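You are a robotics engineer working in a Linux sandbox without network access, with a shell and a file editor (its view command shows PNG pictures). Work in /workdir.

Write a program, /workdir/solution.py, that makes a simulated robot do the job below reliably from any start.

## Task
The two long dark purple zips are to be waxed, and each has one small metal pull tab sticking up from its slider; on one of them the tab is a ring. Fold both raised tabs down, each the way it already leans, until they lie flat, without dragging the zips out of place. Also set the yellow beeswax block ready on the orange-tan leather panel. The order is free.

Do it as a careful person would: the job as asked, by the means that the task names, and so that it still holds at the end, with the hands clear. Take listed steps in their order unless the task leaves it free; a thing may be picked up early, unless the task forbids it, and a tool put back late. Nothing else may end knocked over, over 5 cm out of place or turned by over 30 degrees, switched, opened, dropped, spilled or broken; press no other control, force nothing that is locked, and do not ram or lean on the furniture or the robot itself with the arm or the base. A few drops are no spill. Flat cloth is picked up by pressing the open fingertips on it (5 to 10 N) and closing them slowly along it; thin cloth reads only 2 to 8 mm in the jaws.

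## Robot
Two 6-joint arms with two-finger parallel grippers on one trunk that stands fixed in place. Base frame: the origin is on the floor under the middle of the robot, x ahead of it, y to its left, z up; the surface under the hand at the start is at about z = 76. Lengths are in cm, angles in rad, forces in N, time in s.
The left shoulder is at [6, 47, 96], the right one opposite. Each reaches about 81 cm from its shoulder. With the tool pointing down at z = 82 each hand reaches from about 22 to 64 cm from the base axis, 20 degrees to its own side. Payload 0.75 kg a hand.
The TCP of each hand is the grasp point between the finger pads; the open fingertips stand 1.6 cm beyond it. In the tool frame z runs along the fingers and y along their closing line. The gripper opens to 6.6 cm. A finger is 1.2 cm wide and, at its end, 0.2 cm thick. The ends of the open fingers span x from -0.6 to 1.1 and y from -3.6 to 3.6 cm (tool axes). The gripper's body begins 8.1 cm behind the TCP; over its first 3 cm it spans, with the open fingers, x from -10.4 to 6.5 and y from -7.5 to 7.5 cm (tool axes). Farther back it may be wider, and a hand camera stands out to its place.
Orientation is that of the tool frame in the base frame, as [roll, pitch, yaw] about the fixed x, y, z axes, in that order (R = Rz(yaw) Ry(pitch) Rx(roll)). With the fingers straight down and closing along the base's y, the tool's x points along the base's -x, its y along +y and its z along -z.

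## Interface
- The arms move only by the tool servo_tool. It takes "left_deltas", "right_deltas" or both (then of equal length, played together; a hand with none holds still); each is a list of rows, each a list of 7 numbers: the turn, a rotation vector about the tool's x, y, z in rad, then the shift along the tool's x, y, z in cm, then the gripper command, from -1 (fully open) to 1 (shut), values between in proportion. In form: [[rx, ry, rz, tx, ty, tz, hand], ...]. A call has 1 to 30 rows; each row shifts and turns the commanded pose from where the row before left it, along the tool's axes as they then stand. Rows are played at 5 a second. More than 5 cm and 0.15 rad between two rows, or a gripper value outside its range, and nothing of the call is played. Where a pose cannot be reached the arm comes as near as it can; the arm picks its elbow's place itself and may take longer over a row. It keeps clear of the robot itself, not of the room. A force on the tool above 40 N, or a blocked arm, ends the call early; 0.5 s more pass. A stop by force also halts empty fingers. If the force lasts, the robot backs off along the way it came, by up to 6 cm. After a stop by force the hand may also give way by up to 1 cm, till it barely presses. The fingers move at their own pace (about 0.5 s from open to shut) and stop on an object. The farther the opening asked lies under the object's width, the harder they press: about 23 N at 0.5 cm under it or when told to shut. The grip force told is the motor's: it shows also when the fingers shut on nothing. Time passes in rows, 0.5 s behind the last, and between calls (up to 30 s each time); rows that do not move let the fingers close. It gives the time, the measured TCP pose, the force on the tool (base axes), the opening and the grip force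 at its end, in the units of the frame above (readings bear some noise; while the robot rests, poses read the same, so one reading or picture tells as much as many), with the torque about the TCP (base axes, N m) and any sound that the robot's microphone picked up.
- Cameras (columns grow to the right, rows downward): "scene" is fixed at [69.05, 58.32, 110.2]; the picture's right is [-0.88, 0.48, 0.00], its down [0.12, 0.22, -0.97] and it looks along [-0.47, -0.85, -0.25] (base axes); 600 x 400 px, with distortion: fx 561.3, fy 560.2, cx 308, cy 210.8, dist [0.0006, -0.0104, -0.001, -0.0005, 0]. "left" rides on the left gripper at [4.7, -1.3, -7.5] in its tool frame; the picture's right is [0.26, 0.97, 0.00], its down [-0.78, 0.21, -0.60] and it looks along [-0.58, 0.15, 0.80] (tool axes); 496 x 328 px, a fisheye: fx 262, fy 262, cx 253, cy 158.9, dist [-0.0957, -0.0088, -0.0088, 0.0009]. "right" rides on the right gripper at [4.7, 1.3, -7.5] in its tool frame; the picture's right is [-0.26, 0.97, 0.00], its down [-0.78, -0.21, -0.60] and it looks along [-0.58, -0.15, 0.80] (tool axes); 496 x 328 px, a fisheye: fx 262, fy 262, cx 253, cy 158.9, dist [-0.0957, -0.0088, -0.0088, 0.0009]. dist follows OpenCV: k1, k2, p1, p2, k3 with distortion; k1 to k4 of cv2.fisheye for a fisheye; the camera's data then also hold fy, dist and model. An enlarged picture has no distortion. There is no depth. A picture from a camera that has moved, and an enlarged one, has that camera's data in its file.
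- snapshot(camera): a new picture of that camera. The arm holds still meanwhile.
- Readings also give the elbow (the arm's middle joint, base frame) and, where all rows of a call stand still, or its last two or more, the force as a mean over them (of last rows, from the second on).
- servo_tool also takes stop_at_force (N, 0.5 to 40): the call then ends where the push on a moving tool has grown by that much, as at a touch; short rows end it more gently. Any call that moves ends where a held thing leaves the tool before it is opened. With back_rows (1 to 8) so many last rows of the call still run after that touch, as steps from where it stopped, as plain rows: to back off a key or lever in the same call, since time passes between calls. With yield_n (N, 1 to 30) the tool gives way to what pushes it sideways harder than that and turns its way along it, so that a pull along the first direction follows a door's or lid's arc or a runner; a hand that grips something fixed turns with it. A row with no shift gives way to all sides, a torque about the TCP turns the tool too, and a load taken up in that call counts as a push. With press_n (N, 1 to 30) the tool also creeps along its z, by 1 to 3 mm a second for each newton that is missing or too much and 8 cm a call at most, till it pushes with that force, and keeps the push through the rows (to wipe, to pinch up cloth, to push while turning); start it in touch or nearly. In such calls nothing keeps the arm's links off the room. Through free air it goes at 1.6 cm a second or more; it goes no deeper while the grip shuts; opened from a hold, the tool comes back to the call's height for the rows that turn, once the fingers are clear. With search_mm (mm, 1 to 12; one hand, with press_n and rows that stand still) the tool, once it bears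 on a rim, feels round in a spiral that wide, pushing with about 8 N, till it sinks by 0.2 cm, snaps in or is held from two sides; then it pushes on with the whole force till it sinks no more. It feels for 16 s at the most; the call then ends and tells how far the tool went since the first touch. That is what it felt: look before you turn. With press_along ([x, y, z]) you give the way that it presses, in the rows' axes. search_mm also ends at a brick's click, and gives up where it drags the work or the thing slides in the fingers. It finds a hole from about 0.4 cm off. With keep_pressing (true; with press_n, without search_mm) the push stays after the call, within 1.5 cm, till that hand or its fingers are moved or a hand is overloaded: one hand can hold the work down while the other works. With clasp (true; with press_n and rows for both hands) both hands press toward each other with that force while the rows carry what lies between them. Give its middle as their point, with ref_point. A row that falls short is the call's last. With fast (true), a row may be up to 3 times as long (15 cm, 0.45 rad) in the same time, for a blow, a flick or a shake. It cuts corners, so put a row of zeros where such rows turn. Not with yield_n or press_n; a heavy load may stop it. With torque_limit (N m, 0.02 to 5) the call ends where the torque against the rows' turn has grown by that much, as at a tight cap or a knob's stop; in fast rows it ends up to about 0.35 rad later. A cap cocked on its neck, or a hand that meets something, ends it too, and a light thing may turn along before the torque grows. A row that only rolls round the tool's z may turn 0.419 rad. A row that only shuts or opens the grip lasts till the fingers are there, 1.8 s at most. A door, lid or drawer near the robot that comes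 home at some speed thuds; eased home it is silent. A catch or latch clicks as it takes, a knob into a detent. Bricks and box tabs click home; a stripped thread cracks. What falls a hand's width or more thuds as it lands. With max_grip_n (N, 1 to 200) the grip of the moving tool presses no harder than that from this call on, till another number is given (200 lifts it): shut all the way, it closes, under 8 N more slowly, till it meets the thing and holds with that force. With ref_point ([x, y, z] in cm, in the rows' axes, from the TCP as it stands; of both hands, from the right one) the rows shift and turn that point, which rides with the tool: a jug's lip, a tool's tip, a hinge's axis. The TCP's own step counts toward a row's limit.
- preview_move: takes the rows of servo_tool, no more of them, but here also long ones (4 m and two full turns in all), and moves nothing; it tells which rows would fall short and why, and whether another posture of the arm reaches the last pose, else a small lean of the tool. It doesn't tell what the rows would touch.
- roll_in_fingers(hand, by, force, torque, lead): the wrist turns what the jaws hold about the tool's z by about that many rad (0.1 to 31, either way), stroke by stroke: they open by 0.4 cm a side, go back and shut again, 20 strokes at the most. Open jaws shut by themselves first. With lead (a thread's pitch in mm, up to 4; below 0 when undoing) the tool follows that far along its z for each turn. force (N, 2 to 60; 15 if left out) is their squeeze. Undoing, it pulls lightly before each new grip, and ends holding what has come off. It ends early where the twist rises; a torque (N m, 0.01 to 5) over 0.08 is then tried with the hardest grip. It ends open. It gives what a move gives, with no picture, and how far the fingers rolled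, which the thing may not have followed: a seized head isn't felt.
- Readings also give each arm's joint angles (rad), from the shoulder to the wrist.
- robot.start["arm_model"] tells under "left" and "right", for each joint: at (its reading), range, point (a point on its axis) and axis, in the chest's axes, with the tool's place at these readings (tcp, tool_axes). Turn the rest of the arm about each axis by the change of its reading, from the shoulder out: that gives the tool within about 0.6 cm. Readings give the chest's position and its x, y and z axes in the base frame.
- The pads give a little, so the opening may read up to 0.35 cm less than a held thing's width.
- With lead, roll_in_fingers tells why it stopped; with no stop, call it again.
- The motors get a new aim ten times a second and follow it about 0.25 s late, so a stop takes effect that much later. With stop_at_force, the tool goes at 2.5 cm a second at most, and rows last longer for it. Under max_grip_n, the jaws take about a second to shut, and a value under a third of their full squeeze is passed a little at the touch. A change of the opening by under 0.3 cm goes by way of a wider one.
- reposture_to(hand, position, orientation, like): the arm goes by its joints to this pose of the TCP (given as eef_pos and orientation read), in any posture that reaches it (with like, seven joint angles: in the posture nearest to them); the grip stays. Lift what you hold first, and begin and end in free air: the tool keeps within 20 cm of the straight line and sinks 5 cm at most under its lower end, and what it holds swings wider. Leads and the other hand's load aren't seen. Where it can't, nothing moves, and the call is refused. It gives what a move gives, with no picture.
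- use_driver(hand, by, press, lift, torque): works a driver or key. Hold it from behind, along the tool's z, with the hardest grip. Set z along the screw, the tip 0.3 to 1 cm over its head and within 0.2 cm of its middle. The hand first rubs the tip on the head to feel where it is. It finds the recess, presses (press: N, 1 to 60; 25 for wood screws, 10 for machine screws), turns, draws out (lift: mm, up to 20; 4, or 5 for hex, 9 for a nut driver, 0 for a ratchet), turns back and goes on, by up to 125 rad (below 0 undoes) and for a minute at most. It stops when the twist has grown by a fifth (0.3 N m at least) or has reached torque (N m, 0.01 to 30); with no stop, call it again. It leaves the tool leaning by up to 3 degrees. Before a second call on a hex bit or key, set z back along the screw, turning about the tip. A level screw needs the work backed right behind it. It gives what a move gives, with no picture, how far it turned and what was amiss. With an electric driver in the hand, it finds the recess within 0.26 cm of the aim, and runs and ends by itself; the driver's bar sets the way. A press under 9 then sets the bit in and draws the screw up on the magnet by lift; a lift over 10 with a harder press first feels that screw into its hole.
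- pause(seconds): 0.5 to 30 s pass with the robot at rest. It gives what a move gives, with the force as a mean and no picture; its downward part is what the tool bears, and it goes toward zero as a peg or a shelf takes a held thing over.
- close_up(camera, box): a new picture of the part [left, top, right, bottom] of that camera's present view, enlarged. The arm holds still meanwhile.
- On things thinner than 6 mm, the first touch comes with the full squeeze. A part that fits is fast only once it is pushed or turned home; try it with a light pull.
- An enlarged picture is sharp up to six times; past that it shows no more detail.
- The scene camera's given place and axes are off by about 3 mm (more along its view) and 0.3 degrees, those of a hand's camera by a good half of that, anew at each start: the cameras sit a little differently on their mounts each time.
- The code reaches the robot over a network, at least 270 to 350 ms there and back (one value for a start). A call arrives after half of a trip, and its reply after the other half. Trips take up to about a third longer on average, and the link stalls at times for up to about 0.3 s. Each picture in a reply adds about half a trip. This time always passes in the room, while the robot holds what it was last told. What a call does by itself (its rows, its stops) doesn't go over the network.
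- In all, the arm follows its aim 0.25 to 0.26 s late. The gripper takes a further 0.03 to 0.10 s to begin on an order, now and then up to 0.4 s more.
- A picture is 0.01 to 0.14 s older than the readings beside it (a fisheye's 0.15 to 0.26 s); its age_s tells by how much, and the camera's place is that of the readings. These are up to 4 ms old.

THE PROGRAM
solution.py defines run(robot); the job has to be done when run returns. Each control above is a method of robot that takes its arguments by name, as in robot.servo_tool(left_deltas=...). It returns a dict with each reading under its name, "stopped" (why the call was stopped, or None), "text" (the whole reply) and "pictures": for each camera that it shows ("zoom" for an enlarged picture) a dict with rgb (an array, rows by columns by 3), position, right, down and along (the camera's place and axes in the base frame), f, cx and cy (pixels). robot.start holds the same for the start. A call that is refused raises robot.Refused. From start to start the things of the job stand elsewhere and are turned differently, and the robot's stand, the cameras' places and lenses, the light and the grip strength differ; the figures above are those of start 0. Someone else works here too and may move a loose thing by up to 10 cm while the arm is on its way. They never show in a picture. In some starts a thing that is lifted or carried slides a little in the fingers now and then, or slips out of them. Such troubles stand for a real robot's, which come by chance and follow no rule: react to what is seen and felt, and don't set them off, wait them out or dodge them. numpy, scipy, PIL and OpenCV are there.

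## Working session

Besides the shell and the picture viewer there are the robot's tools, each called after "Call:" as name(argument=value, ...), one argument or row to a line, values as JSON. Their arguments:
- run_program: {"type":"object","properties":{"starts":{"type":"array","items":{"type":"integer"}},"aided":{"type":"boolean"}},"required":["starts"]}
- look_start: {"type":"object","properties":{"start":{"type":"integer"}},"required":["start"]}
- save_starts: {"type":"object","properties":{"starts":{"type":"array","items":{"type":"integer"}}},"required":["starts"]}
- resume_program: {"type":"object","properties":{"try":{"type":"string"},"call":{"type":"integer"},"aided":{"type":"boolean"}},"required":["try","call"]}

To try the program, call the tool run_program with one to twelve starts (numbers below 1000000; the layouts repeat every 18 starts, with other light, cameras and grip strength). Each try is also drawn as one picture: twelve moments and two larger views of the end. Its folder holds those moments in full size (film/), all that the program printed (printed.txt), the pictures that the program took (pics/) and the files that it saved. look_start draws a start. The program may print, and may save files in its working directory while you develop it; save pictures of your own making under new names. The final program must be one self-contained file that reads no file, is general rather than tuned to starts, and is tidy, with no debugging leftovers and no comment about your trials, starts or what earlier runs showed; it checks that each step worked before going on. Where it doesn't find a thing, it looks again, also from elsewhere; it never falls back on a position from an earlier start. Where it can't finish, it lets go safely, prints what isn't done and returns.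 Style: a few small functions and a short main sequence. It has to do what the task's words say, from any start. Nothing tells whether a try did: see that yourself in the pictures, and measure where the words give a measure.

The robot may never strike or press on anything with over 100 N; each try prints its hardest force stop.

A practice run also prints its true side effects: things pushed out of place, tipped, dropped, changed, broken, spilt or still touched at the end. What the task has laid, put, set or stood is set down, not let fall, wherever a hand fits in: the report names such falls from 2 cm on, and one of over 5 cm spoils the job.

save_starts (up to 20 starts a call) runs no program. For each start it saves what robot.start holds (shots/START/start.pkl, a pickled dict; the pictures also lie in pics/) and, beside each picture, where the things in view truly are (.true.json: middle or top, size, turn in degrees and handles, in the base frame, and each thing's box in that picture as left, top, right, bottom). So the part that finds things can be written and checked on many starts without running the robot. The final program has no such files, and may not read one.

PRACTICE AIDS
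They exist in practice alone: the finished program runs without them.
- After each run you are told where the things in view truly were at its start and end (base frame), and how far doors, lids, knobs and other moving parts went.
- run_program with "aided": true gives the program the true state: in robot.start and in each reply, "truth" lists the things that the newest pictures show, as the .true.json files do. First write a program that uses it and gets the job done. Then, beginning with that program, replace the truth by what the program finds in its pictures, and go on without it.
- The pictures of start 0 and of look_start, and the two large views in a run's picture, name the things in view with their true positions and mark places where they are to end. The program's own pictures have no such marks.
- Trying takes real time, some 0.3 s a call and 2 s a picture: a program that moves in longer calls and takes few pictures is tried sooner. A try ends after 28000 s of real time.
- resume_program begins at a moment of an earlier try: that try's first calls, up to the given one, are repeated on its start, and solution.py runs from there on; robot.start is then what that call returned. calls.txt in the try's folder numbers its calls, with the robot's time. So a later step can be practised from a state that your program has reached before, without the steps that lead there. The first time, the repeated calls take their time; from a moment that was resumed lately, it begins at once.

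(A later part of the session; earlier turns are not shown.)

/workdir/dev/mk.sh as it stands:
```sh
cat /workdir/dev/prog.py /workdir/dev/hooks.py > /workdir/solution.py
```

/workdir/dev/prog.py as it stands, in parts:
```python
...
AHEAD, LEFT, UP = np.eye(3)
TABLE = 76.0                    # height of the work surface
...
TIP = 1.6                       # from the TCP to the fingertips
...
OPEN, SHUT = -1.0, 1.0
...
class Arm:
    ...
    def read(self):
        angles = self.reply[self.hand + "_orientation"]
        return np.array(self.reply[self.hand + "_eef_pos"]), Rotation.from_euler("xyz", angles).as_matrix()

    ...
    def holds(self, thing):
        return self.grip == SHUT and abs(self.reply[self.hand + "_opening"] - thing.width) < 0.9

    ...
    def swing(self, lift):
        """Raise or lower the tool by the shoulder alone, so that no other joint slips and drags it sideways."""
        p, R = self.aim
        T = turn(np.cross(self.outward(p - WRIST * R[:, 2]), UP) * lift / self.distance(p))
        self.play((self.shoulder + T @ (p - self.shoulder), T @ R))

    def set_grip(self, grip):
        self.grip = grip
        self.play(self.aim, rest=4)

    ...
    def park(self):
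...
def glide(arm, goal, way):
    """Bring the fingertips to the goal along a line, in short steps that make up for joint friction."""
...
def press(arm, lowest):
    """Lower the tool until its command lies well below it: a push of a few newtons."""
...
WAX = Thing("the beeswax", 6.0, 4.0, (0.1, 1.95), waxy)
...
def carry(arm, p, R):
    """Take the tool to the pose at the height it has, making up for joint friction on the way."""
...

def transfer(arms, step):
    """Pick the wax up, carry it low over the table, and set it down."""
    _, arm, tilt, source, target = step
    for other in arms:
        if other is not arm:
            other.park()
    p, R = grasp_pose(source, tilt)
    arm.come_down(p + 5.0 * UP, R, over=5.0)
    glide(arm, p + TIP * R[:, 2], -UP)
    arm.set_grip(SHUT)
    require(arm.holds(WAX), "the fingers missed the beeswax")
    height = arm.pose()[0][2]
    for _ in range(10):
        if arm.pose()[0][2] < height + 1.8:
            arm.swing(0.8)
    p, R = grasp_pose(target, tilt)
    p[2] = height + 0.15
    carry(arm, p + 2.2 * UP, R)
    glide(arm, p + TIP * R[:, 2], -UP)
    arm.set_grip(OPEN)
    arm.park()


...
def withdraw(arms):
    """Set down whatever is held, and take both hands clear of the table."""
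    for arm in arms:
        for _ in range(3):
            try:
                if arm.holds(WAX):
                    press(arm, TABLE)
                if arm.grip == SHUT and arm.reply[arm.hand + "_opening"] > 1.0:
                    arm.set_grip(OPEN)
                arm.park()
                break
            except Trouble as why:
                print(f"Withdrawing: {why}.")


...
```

View /workdir/runs/011_start1/film.png

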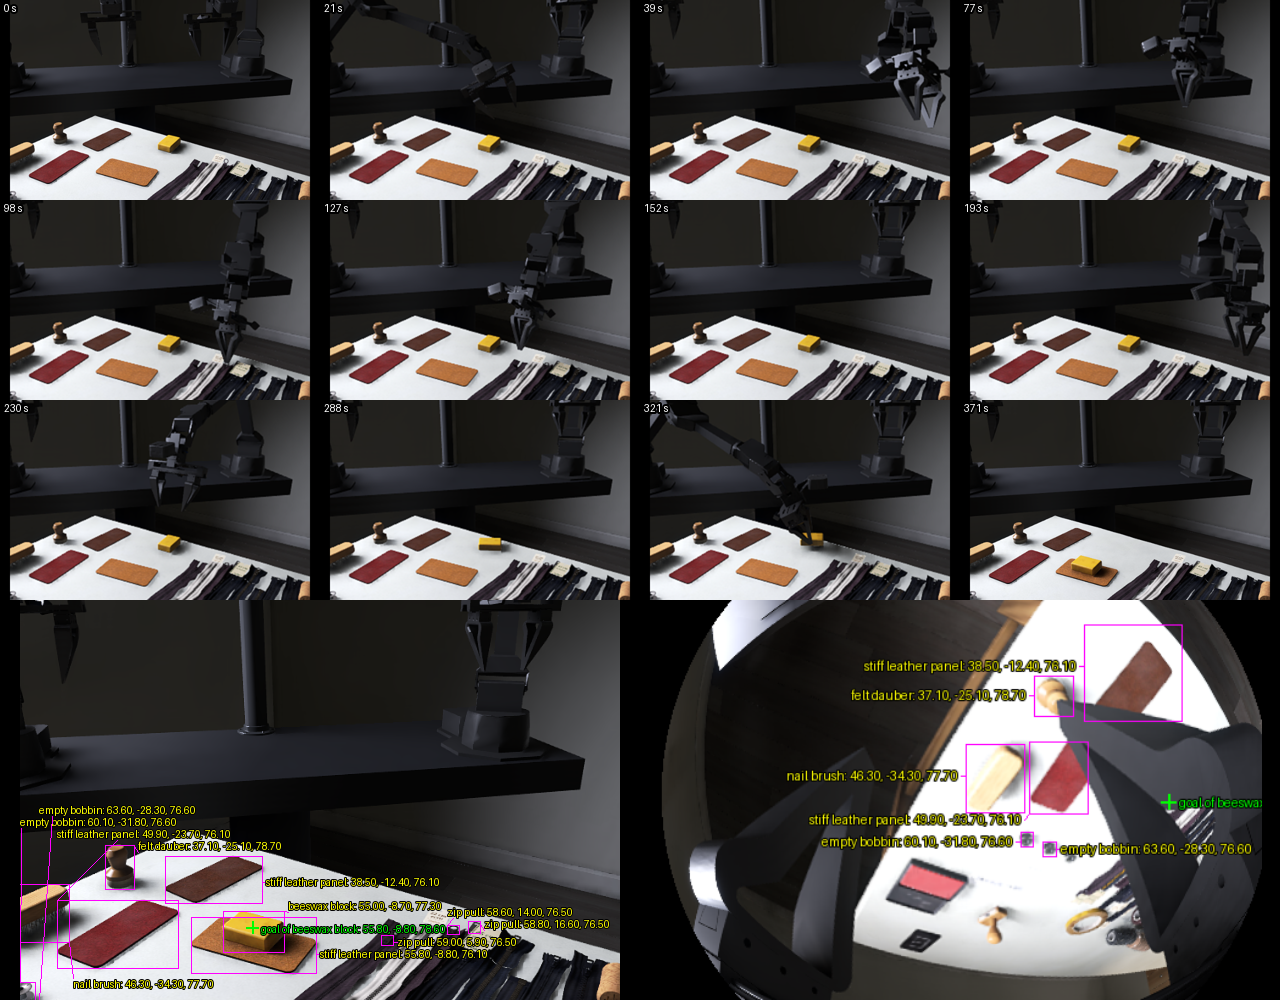

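```bash
cd /workdir; cat runs/011_start10/trace.txt | cut -c1-170 | head -220
```

```text
1 r [ 42.84 -21.3   94.17] [-0.01 -0.01  0.  ] [-2.1, -1.4, -0.8] 6.6  
3 r [ 28.22 -33.7  102.33] [-0.21 -0.13  0.07] [8.3, 6.8, 2.6] 6.6  
4 l [39.93 12.37 94.54] [0.01 0.   0.01] [-0.2, -0.2, -0.2] 6.6  
7 l [ 28.19  33.63 102.34] [-0.19  0.21  0.06] [10.7, -7.7, 4.9] 6.6  
>> find_zips
<< find_zips (34.59,-2.12,-3)
>> side_views
12 r [ 41.43 -15.79  90.75] [-0.04  0.3  -0.35] [-12.2, -11.1, -2.1] 6.6  
14 r [ 41.83 -15.34  81.21] [-0.43 -0.14 -0.81] [2.7, 1.8, 5.2] 6.6  
17 r [ 32.6  -17.15  82.7 ] [-0.14  0.15  0.7 ] [10.0, 11.0, -3.5] 6.6  
19 r [ 32.85 -16.8   81.05] [-0.35 -0.16 -0.65] [2.3, 2.0, 5.7] 6.6  
21 r [ 25.6  -14.05  82.79] [-0.26  0.11  0.61] [7.3, 11.1, -7.6] 6.6  
22 r [ 25.7  -13.74  81.03] [-0.34 -0.16 -0.63] [1.9, 2.2, 5.5] 6.6  
25 r [34.43 -3.1  90.71] [ 0.13 -0.01 -0.31] [-12.1, -18.1, -2.8] 6.6  
27 r [34.54 -2.97 88.19] [ 0.02 -0.14 -0.79] [1.9, 4.4, 6.5] 6.6  
29 r [34.4  -3.23 89.56] [0.14 0.09 0.84] [-5.9, -7.4, -5.9] 6.6  
32 r [ 28.03 -33.58 102.34] [-0.02 -0.24  0.06] [11.2, 7.4, 2.4] 6.6  
<< side_views [view view view view]
>> side_views
37 l [42.7  10.85 90.95] [ 0.08 -0.4  -0.55] [-16.6, 17.1, -5.1] 6.6  
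39 l [43.08 10.41 81.39] [-0.28  0.03 -0.99] [4.7, -4.0, 5.7] 6.6  
42 l [34.23 13.08 82.64] [-0.15 -0.19  0.76] [13.4, -14.5, -4.4] 6.6  
44 l [34.61 12.54 81.31] [-0.49  0.31 -0.91] [2.6, -3.7, 5.5] 6.6  
46 l [26.84 10.57 82.52] [-0.17  0.08  0.88] [8.3, -13.4, -6.3] 6.6  
47 l [26.93 10.32 81.14] [-0.24  0.28 -0.74] [2.0, -3.5, 4.6] 6.6  
50 l [34.68 -1.19 90.66] [ 0.02  0.   -0.26] [-15.6, 26.0, -5.3] 6.6  
52 l [34.89 -1.46 88.31] [-0.18  0.25 -0.91] [3.4, -5.7, 7.0] 6.6  
54 l [34.62 -1.05 89.68] [ 0.07 -0.12  0.72] [-10.0, 15.8, -7.2] 6.6  
57 l [ 28.1   33.63 102.31] [-0.09  0.21  0.09] [10.8, -7.9, 3.8] 6.6  
<< side_views [view view view view]
>> align
<< align [[ 0.01  0.01 -0.06  0.05 -0.06 -0.31]
 [ 0.01  0.   -0.07 -0.05 -0.09 -0.45]
 [ 0.    0.   -0.07 -0.   -0.13 -0.51]
 [ 0.    0.01 -0.06 -0.04 -0.02 -0.46]
 [-0.02  0.01  0.04  0.06  0.01  0.11]
 [-0.02  0.01  0.04  0.03  0.02  0.04]
 [-0.01  0.01  0.04 -0.02  0.04  0.03]
 [-0.02  0.01  0.04 -0.02  0.23  0.16]]
>> raised_tabs
<< raised_tabs [(36.55,-4.07,-3) (32.40,1.45,177)]
>> fold
74 r [33.17 -4.19 92.4 ] [-0.03  0.31 -0.4 ] [-10.7, -17.2, -4.0] 0.0  
77 r [33.38 -3.77 84.04] [-0.24 -0.1  -0.78] [1.3, 2.6, 5.6] 0.0  
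>> glide
78 r [33.3  -3.86 83.38] [-0.26 -0.1  -0.8 ] [1.7, 3.1, 5.6] 0.0  
79 r [33.39 -3.91 82.94] [-0.19 -0.08 -0.85] [1.1, 4.2, 5.3] 0.0  
80 r [33.48 -4.07 82.29] [-0.02  0.07 -0.63] [-4.6, -6.6, 3.5] 0.0  
81 r [33.88 -4.03 81.85] [ 0.01  0.13 -0.5 ] [-10.2, -14.7, 2.0] 0.0  
82 r [34.22 -4.07 81.42] [ 0.06  0.21 -0.41] [-10.3, -13.9, 3.4] 0.0  
83 r [34.51 -3.98 81.07] [ 0.15  0.19 -0.41] [-9.6, -13.7, 2.4] 0.0  
84 r [34.98 -3.99 80.75] [ 0.03  0.2  -0.45] [-9.2, -14.0, 2.2] 0.0  
85 r [35.14 -3.96 80.31] [ 0.11  0.16 -0.46] [-10.1, -11.4, 3.4] 0.0  
86 r [35.49 -4.06 79.84] [ 0.06  0.22 -0.39] [-10.4, -14.6, 2.4] 0.0  [('zip p', 60.0, [36.4, -4.1, 76.5])]
87 r [35.81 -4.12 79.41] [ 0.04  0.3  -0.36] [-10.4, -14.2, 3.1] 0.0  [('zip p', 60.0, [36.4, -4.1, 76.5])]
88 r [36.06 -3.95 79.13] [ 0.07  0.17 -0.49] [-10.8, -14.2, 2.7] 0.0  [('zip p', 60.0, [36.4, -4.1, 76.5])]
89 r [36.24 -4.01 78.91] [ 0.04  0.16 -0.53] [-10.0, -11.9, 3.0] 0.0  [('zip p', 60.0, [36.4, -4.1, 76.5])]
90 r [36.38 -4.06 78.59] [ 0.03  0.17 -0.49] [-10.8, -14.0, 3.8] 0.0  [('zip p', 60.0, [36.4, -4.1, 76.5])]
91 r [36.55 -4.02 78.31] [ 0.03  0.13 -0.45] [-11.1, -14.2, 2.4] 0.0  [('zip p', 60.0, [36.4, -4.1, 76.5])]
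92 r [36.7  -4.01 78.12] [ 0.07  0.08 -0.5 ] [-7.1, -9.0, 3.8] 0.0  [('zip p', 60.0, [36.4, -4.1, 76.5])]
93 r [36.85 -4.1  77.9 ] [ 0.09  0.11 -0.52] [-10.9, -15.3, 3.1] 0.0  [('zip p', 60.0, [36.4, -4.1, 76.5])]
94 r [37.02 -4.1  77.63] [ 0.1   0.11 -0.49] [-11.9, -14.5, 3.4] 0.0  [('zip p', 59.2, [36.4, -4.1, 76.5])]
95 r [37.2  -4.18 77.41] [ 0.11  0.18 -0.5 ] [-10.7, -14.0, 3.4] 0.0  [('zip p', 50.1, [36.4, -4.1, 76.5])]
96 r [37.44 -4.14 77.11] [ 0.05  0.18 -0.45] [-11.5, -14.5, 4.3] 0.0  [('zip p', 37.2, [36.4, -4.1, 76.5])]
97 r [37.54 -4.1  76.93] [ 0.11  0.15 -0.52] [-10.6, -14.3, 4.4] 0.0  [('zip p', 29.4, [36.4, -4.1, 76.5])]
98 r [37.8  -4.15 76.68] [ 0.02  0.18 -0.52] [-10.4, -12.4, 4.5] 0.0  [('zip p', 18.1, [36.4, -4.1, 76.5])]
<< glide None
>> press
99 r [37.8  -4.13 76.24] [-0.09  0.03 -0.56] [-9.3, -11.8, 3.3] 0.0  [('zip p', 2.6, [36.4, -4.1, 76.5])]
100 r [37.8  -4.14 76.16] [-0.18 -0.09 -0.92] [-1.6, -1.4, 6.5] 0.0  [('zip p', -0.0, [36.4, -4.1, 76.5])]
101 r [37.83 -4.13 76.13] [-0.27 -0.19 -1.19] [-12.0, -17.3, 10.9] 0.0  [('zip p', -0.1, [36.5, -4.1, 76.5])]
102 r [37.84 -4.13 76.13] [-0.34 -0.28 -1.49] [-2.6, -1.8, 12.3] 0.0  [('zip p', -0.2, [36.5, -4.1, 76.4])]
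<< press None
104 r [38.5  -3.34 78.81] [0.15 0.48 1.94] [1.6, 2.6, -8.1] 0.0  [('zip p', -0.0, [36.5, -4.0, 76.5])]
105 r [38.69 -3.18 88.05] [-0.04  0.32  1.89] [-0.1, 0.4, -8.7] 0.0  
109 r [ 28.19 -33.58 102.42] [-0.18 -0.25 -0.02] [9.6, 5.8, 3.4] 6.58  
<< fold None
>> fold
113 l [35.96  1.35 92.45] [-0.11 -0.1  -0.45] [-16.9, 27.0, -6.8] 0.0  
115 l [36.12  1.17 84.04] [-0.26  0.07 -0.78] [0.4, 2.3, 4.0] 0.0  
>> glide
116 l [36.03  1.13 83.7 ] [-0.33  0.17 -0.94] [4.3, -5.5, 5.8] 0.0  
117 l [35.87  1.3  83.03] [-0.4   0.1  -0.72] [6.3, -7.7, 5.0] 0.0  
118 l [35.44  1.3  82.53] [-0.35  0.09 -0.57] [6.4, -8.7, 3.9] 0.0  
119 l [35.14  1.36 82.04] [-0.39  0.04 -0.45] [7.2, -10.4, 3.8] 0.0  
120 l [34.77  1.34 81.53] [-0.38  0.03 -0.3 ] [7.0, -11.1, 2.5] 0.0  
121 l [34.44  1.21 81.26] [-0.41  0.17 -0.39] [7.8, -9.8, 4.1] 0.0  
122 l [34.07  1.51 80.45] [-0.33 -0.02  0.01] [8.1, -12.1, 1.8] 0.0  
123 l [33.72  1.47 80.11] [-0.36 -0.07  0.  ] [8.0, -13.7, 1.5] 0.0  
124 l [33.46  1.28 79.95] [-0.42  0.06 -0.22] [6.9, -11.3, 1.1] 0.0  [('zip p', 60.0, [32.4, 1.3, 76.5])]
125 l [33.14  1.3  79.47] [-0.35  0.13 -0.17] [7.6, -10.8, 2.1] 0.0  [('zip p', 60.0, [32.4, 1.3, 76.5])]
126 l [32.85  1.33 79.05] [-0.32  0.18 -0.18] [7.2, -10.9, 2.3] 0.0  [('zip p', 60.0, [32.4, 1.3, 76.5])]
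127 l [32.65  1.51 78.66] [-0.27  0.08 -0.05] [7.8, -12.5, 1.4] 0.0  [('zip p', 60.0, [32.4, 1.3, 76.5])]
128 l [32.51  1.41 78.52] [-0.31  0.13 -0.15] [5.4, -10.4, 1.4] 0.0  [('zip p', 60.0, [32.4, 1.3, 76.5])]
129 l [32.38  1.45 78.31] [-0.35  0.12 -0.19] [6.9, -10.3, 2.3] 0.0  [('zip p', 60.0, [32.4, 1.3, 76.5])]
130 l [32.19  1.51 78.  ] [-0.33  0.06 -0.12] [6.8, -10.0, 2.1] 0.0  [('zip p', 60.0, [32.4, 1.3, 76.5])]
131 l [31.98  1.5  77.85] [-0.3   0.04 -0.21] [7.2, -10.8, 0.9] 0.0  [('zip p', 60.0, [32.4, 1.3, 76.5]), ('zip p', -0.0, [31.1, 3.2, 76.5])]
132 l [31.92  1.41 77.74] [-0.38  0.12 -0.37] [5.3, -9.0, 2.4] 0.0  [('zip p', 60.0, [32.4, 1.3, 76.5]), ('zip p', -0.0, [31.1, 3.2, 76.5])]
133 l [31.84  1.39 77.62] [-0.44  0.18 -0.52] [5.7, -8.5, 3.1] 0.0  [('zip p', 55.6, [32.4, 1.3, 76.5]), ('zip p', -0.0, [31.1, 3.2, 76.5])]
134 l [31.73  1.44 77.41] [-0.48  0.19 -0.57] [4.8, -8.2, 3.3] 0.0  [('zip p', 45.8, [32.4, 1.3, 76.5]), ('zip p', -0.0, [31.1, 3.2, 76.5])]
135 l [31.55  1.48 77.14] [-0.46  0.19 -0.55] [5.8, -8.4, 3.6] 0.0  [('zip p', 31.6, [32.4, 1.3, 76.5]), ('zip p', -0.0, [31.1, 3.2, 76.5])]
136 l [31.4   1.43 76.99] [-0.47  0.25 -0.65] [5.1, -7.1, 4.5] 0.0  [('zip p', 23.1, [32.4, 1.3, 76.5]), ('zip p', -0.0, [31.1, 3.2, 76.5])]
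138 l [31.2   1.57 76.62] [-0.42  0.18 -0.54] [4.0, -6.1, 3.8] 0.0  [('zip p', 6.7, [32.4, 1.3, 76.5]), ('zip p', -0.0, [31.1, 3.2, 76.5])]
<< glide None
>> press
138 l [31.14  1.66 76.44] [-0.44  0.23 -0.82] [-5.1, 9.9, 4.8] 0.0  [('zip p', -0.0, [32.4, 1.3, 76.5]), ('zip p', -0.0, [31.1, 3.2, 76.5])]
140 l [31.13  1.67 76.43] [-0.48  0.32 -1.11] [0.7, 0.4, 8.7] 0.0  [('zip p', -0.1, [32.4, 1.4, 76.4]), ('zip p', -0.0, [31.1, 3.2, 76.5])]
140 l [31.14  1.67 76.41] [-0.54  0.42 -1.39] [1.5, -1.2, 10.3] 0.0  [('zip p', -0.1, [32.4, 1.4, 76.4]), ('zip p', -0.0, [31.1, 3.2, 76.5])]
142 l [31.14  1.66 76.4 ] [-0.6   0.53 -1.68] [-1.7, 4.7, 12.3] 0.0  [('zip p', -0.2, [32.4, 1.3, 76.4]), ('zip p', -0.0, [31.1, 3.2, 76.5])]
<< press None
143 l [31.51  0.75 79.13] [-0.   -0.36  1.71] [4.0, -6.0, -7.8] 0.0  [('zip p', -0.0, [32.4, 1.3, 76.5])]
145 l [31.41  0.59 88.7 ] [ 0.1  -0.19  1.86] [-0.3, 1.4, -8.0] 0.0  
148 l [ 28.04  33.66 102.12] [-0.03  0.18  0.28] [10.8, -7.5, 3.3] 6.58  
<< fold None
>> side_views
153 r [ 41.26 -14.97  90.87] [ 0.01  0.28 -0.47] [-12.5, -12.4, -3.1] 6.58  
155 r [ 41.7  -14.44  81.23] [-0.42 -0.24 -0.83] [2.4, 2.1, 5.9] 6.58  
158 r [ 32.48 -16.3   82.58] [-0.13  0.12  0.82] [10.3, 10.6, -4.3] 6.58  
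159 r [ 32.66 -16.06  80.86] [-0.28 -0.09 -0.46] [2.7, 3.1, 6.0] 6.58  
162 r [ 25.52 -13.25  82.65] [-0.3   0.1   0.75] [7.0, 11.2, -6.1] 6.58  
163 r [ 25.57 -12.91  81.  ] [-0.33 -0.2  -0.6 ] [1.2, 1.8, 5.8] 6.58  
166 r [34.4  -2.43 90.6 ] [ 0.04  0.12 -0.2 ] [-12.8, -19.3, -3.3] 6.58  
168 r [34.49 -2.25 88.02] [-0.05 -0.06 -0.62] [2.0, 3.2, 6.3] 6.58  
169 r [34.4  -2.49 89.18] [0.02 0.16 0.76] [-7.1, -10.8, -5.7] 6.58  
173 r [ 28.2  -33.54 102.2 ] [-0.18 -0.29  0.2 ] [8.7, 6.3, 3.6] 6.58  
<< side_views [view view view view]
>> side_views
178 l [42.76 11.55 90.94] [-0.09 -0.3  -0.54] [-16.9, 16.4, -4.3] 6.58  
180 l [42.98 10.88 81.5 ] [-0.29  0.35 -1.1 ] [3.6, -3.3, 6.2] 6.58  
182 l [34.07 13.94 82.7 ] [-0.11 -0.24  0.7 ] [12.9, -13.6, -3.6] 6.58  
184 l [34.19 13.45 81.33] [-0.19  0.21 -0.93] [3.3, -3.3, 5.9] 6.58  
186 l [26.83 11.44 82.83] [-0.28 -0.    0.57] [8.1, -14.3, -5.9] 6.58  
188 l [26.92 11.14 81.36] [-0.35  0.26 -0.96] [3.1, -4.8, 6.7] 6.58  
190 l [34.33 -0.26 90.86] [ 0.25 -0.12 -0.46] [-14.1, 23.1, -3.9] 6.58  
192 l [34.61 -0.65 88.35] [-0.02  0.25 -0.95] [2.6, -5.6, 5.8] 6.58  
194 l [34.35 -0.19 89.76] [ 0.21 -0.16  0.8 ] [-8.6, 14.6, -6.7] 6.58  
198 l [ 27.97  33.9  102.55] [ 0.04 -0.05 -0.15] [9.1, -6.3, 3.6] 6.58  
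<< side_views [view view view view]
>> align
<< align [[ 0.01  0.01 -0.06 -0.03 -0.09 -0.31]
 [ 0.    0.01 -0.07 -0.01 -0.09 -0.4 ]
 [-0.    0.   -0.07  0.   -0.14 -0.51]
 [ 0.    0.01 -0.06 -0.07 -0.05 -0.48]
 [-0.02  0.01  0.04  0.07  0.08  0.04]
 [-0.02  0.01  0.04  0.05  0.05 -0.  ]
 [-0.02  0.01  0.04  0.    0.1   0.01]
 [-0.02  0.01  0.04 -0.01  0.13  0.15]]
>> raised_tabs
<< raised_tabs []
>> locate
<< locate (50.20,-18.40,24)
>> locate
<< locate (32.60,-17.60,3)
>> plan
<< plan T(right tilt 0 (32.60,-17.60,3) -> (50.20,-18.40,24))
217 r [ 27.43 -18.5   90.92] [ 0.19  0.62 -0.37] [-6.3, -9.4, -1.1] 6.58  
219 r [ 27.69 -17.93  87.28] [-0.06  0.07 -0.73] [1.6, 0.8, 6.7] 6.58  
>> locate
<< locate (33.07,-16.82,0)
>> plan
<< plan T(right tilt 0 (33.07,-16.82,0) -> (50.20,-18.40,24))
>> transfer
222 r [ 32.8  -17.07  87.  ] [ 0.29  0.25 -0.45] [-9.4, -8.7, -1.3] 6.58  
223 r [ 33.24 -16.72  82.32] [-0.15 -0.1  -0.77] [0.5, 1.1, 6.2] 6.58  
>> glide
224 r [ 33.16 -16.85  81.83] [-0.19 -0.04 -0.78] [1.3, 1.6, 6.2] 6.58  
225 r [ 33.13 -16.85  81.28] [-0.22 -0.02 -0.73] [2.5, 1.5, 6.0] 6.58  
226 r [ 33.11 -16.87  80.85] [-0.24  0.02 -0.8 ] [2.1, 1.8, 5.5] 6.58  
228 r [ 33.07 -16.92  80.31] [-0.23  0.1  -0.76] [2.4, 2.8, 5.9] 6.58  
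228 r [ 33.08 -16.87  79.73] [-0.24  0.12 -0.68] [1.7, 0.1, 5.1] 6.58  [('beesw', 2.0, [32.9, -16.9, 77.0])]
230 r [ 33.1  -16.78  79.21] [-0.27  0.06 -0.66] [1.5, -0.5, 6.0] 6.58  [('beesw', 2.0, [32.9, -16.9, 77.0])]
230 r [ 33.07 -16.79  78.87] [-0.26  0.04 -0.62] [-0.4, -1.7, 5.7] 6.58  [('beesw', 2.0, [32.9, -16.9, 77.0])]
232 r [ 33.1  -16.73  78.63] [-0.29 -0.04 -0.68] [2.0, 0.9, 5.9] 6.58  [('beesw', 2.0, [32.9, -16.9, 77.0])]
233 r [ 33.11 -16.72  78.39] [-0.32 -0.12 -0.74] [2.9, 2.0, 5.4] 6.58  [('beesw', 2.0, [32.9, -16.9, 77.0])]
234 r [ 33.04 -16.79  78.05] [-0.28 -0.12 -0.7 ] [2.5, 2.4, 5.6] 6.58  [('beesw', 2.0, [32.9, -16.9, 77.0])]
235 r [ 33.06 -16.79  77.77] [-0.28 -0.15 -0.72] [2.0, 2.5, 5.5] 6.58  [('beesw', 2.0, [32.9, -16.9, 77.0])]
236 r [ 33.08 -16.77  77.52] [-0.29 -0.19 -0.77] [1.9, 2.5, 5.8] 6.58  [('beesw', 2.0, [32.9, -16.9, 77.0])]
237 r [ 33.05 -16.78  77.2 ] [-0.27 -0.22 -0.75] [2.3, 2.4, 5.8] 6.58  [('beesw', 2.0, [32.9, -16.9, 77.0])]
238 r [ 33.02 -16.85  76.9 ] [-0.23 -0.18 -0.75] [0.9, 3.5, 5.4] 6.58  [('beesw', 2.0, [32.9, -16.9, 77.0])]
239 r [ 32.99 -16.87  76.52] [-0.17 -0.14 -0.67] [-0.5, 1.4, 5.6] 6.58  [('beesw', 2.0, [32.9, -16.9, 77.0])]
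<< glide None
241 r [ 33.02 -16.86  76.5 ] [-0.2  -0.15 -0.65] [0.9, 2.9, 6.2] 3.9  [('beesw', 1.0, [32.9, -17.1, 77.0])]
242 r [ 33.03 -16.86  76.5 ] [0.03 0.11 0.15] [-1.3, 0.9, -2.7] 3.9  [('beesw', 1.0, [32.9, -17.1, 77.0])]
243 r [ 33.12 -16.83  76.67] [0.16 0.34 0.78] [9.4, 11.4, -6.8] 3.9  [('beesw', 1.0, [33.0, -17.0, 77.2])]
244 r [ 33.36 -16.59  77.4 ] [0.14 0.35 0.86] [7.2, 7.7, -7.5] 3.9  [('beesw', 1.0, [33.2, -16.8, 77.9])]
245 r [ 33.58 -16.34  78.26] [0.15 0.35 0.81] [9.1, 11.4, -6.4] 3.9  [('beesw', 1.0, [33.4, -16.5, 78.7])]
246 r [ 33.76 -16.2   78.9 ] [0.17 0.43 0.97] [4.2, 3.0, -9.1] 3.9  [('beesw', 1.0, [33.6, -16.4, 79.4])]
>> carry
247 r [ 34.78 -16.63  79.63] [0.36 0.23 0.24] [-5.6, -5.4, -4.2] 3.9  [('beesw', 3.0, [34.6, -16.8, 80.1])]
248 r [ 36.37 -16.62  79.76] [ 0.14  0.06 -0.48] [-10.1, -9.5, 1.0] 3.9  [('beesw', 5.0, [36.2, -16.8, 80.2])]
249 r [ 37.67 -16.77  79.06] [ 0.22  0.02 -0.48] [-11.1, -9.3, 0.9] 3.9  [('beesw', 7.0, [37.5, -17.0, 79.5])]
250 r [ 39.16 -17.    78.93] [ 0.11  0.08 -0.49] [-11.7, -9.6, 1.9] 3.9  [('beesw', 9.0, [39.0, -17.2, 79.4])]
251 r [ 40.55 -17.15  78.86] [ 0.08  0.03 -0.46] [-12.2, -9.1, 1.0] 3.9  [('beesw', 11.0, [40.4, -17.4, 79.4])]
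252 r [ 41.94 -17.33  78.85] [ 0.05  0.04 -0.43] [-12.0, -9.1, 1.1] 3.9  [('beesw', 13.0, [41.8, -17.6, 79.3])]
253 r [ 43.15 -17.47  79.  ] [ 0.21 -0.01 -0.56] [-13.1, -9.8, 0.3] 3.9  [('beesw', 15.0, [43.0, -17.7, 79.5])]
254 r [ 44.63 -17.72  78.86] [ 0.11  0.06 -0.53] [-13.7, -10.4, 1.5] 3.9  [('beesw', 17.0, [44.5, -17.9, 79.4])]
255 r [ 45.92 -17.84  78.79] [ 0.19  0.01 -0.46] [-14.2, -10.0, -0.2] 3.9  [('beesw', 19.0, [45.8, -18.1, 79.3])]
256 r [ 47.29 -17.98  78.94] [ 0.18 -0.05 -0.56] [-14.6, -9.6, 1.0] 3.9  [('beesw', 20.0, [47.1, -18.2, 79.0])]
257 r [ 48.72 -18.14  78.84] [ 0.12 -0.08 -0.53] [-16.3, -11.1, 1.7] 3.9  [('beesw', 21.0, [48.5, -18.4, 78.9])]
258 r [ 50.11 -18.3   78.86] [ 0.1  -0.09 -0.54] [-17.4, -10.1, 1.2] 3.9  [('beesw', 24.0, [50.0, -18.5, 78.9])]
<< carry None
>> glide
259 r [ 50.12 -18.32  78.57] [ 0.14 -0.15 -0.55] [-14.1, -8.3, 3.1] 3.9  [('beesw', 24.0, [50.0, -18.6, 78.7])]
260 r [ 50.18 -18.41  78.32] [ 0.13 -0.12 -0.6 ] [-9.7, -4.9, 4.7] 3.9  [('beesw', 24.0, [50.0, -18.6, 78.4])]
261 r [ 50.3  -18.43  78.01] [ 0.02 -0.1  -0.59] [-7.8, -5.1, 3.9] 3.9  [('beesw', 24.0, [50.1, -18.7, 78.1])]
262 r [ 50.41 -18.36  77.91] [-0.15 -0.14 -0.79] [1.6, 1.0, 5.4] 3.9  [('beesw', 24.0, [50.2, -18.6, 78.0])]
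263 r [ 50.41 -18.38  77.66] [-0.29 -0.15 -0.84] [3.0, 2.1, 4.3] 3.9  [('beesw', 24.0, [50.2, -18.6, 77.8])]
264 r [ 50.24 -18.47  77.33] [-0.26 -0.07 -0.81] [3.7, 2.5, 5.3] 3.9  [('beesw', 24.0, [50.1, -18.7, 77.4])]
265 r [ 50.32 -18.43  77.25] [-0.37 -0.06 -1.03] [5.2, 3.1, 8.6] 3.9  [('beesw', 24.0, [50.1, -18.7, 77.4])]
266 r [ 50.32 -18.45  77.17] [-0.44 -0.02 -1.25] [4.6, 1.3, 11.1] 3.9  [('beesw', 24.0, [50.1, -18.7, 77.3])]
267 r [ 50.33 -18.43  77.14] [-0.53 -0.01 -1.52] [7.5, 2.7, 16.5] 3.9  [('beesw', 24.0, [50.1, -18.7, 77.3])]
268 r [ 50.34 -18.42  77.14] [-0.62  0.01 -1.82] [8.7, 4.2, 16.8] 3.9  [('beesw', 24.0, [50.1, -18.7, 77.3])]
269 r [ 50.38 -18.39  77.13] [-0.76 -0.   -2.11] [6.1, 3.2, 20.0] 3.9  [('beesw', 24.0, [50.2, -18.6, 77.3])]
270 r [ 50.44 -18.3   77.14] [-0.93 -0.1  -2.42] [7.3, 2.8, 21.1] 3.9  [('beesw', 23.0, [50.2, -18.6, 77.3])]
<< glide None
272 r [ 49.93 -18.39  75.76] [-0.44 -0.01 -1.04] [5.3, 2.3, 9.4] 6.58  [('beesw', 23.0, [50.2, -18.6, 77.3])]
274 r [ 50.8  -17.74  79.16] [0.33 0.42 1.68] [9.8, 5.2, -6.4] 6.58  [('beesw', 23.0, [50.2, -18.5, 77.3])]
275 r [ 50.89 -17.71  88.17] [0.24 0.39 1.76] [0.4, 0.6, -8.0] 6.58  
279 r [ 28.14 -33.55 102.33] [-0.12 -0.27  0.07] [9.0, 7.3, 3.4] 6.58  
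<< transfer None
```

```bash
cd /workdir; python - <<'E'
s=open('dev/prog.py').read()
s=s.replace('''def transfer(arms, step):
''','''def set_down(arm):
    """Lower what is held until it bears on something, ease the push, and open the fingers."""
    press(arm, TABLE - 0.4)
    arm.swing(1.2)
    arm.set_grip(OPEN)


def transfer(arms, step):
''')
s=s.replace('''    p[2] = height + 0.15
    carry(arm, p + 2.2 * UP, R)
    glide(arm, p + TIP * R[:, 2], -UP)
    arm.set_grip(OPEN)
    arm.park()
''','''    p[2] = height + 1.0
    carry(arm, p + 1.4 * UP, R)
    glide(arm, p + TIP * R[:, 2], -UP)
    set_down(arm)
    arm.park()
''')
s=s.replace('''                if arm.holds(WAX):
                    press(arm, TABLE)
                if arm.grip == SHUT and arm.reply[arm.hand + "_opening"] > 1.0:
                    arm.set_grip(OPEN)
''','''                if arm.grip == SHUT and arm.reply[arm.hand + "_opening"] > 1.0:
                    set_down(arm)
''')
open('dev/prog.py','w').write(s)
E
sh dev/mk.sh
```

```text
(no output)
```

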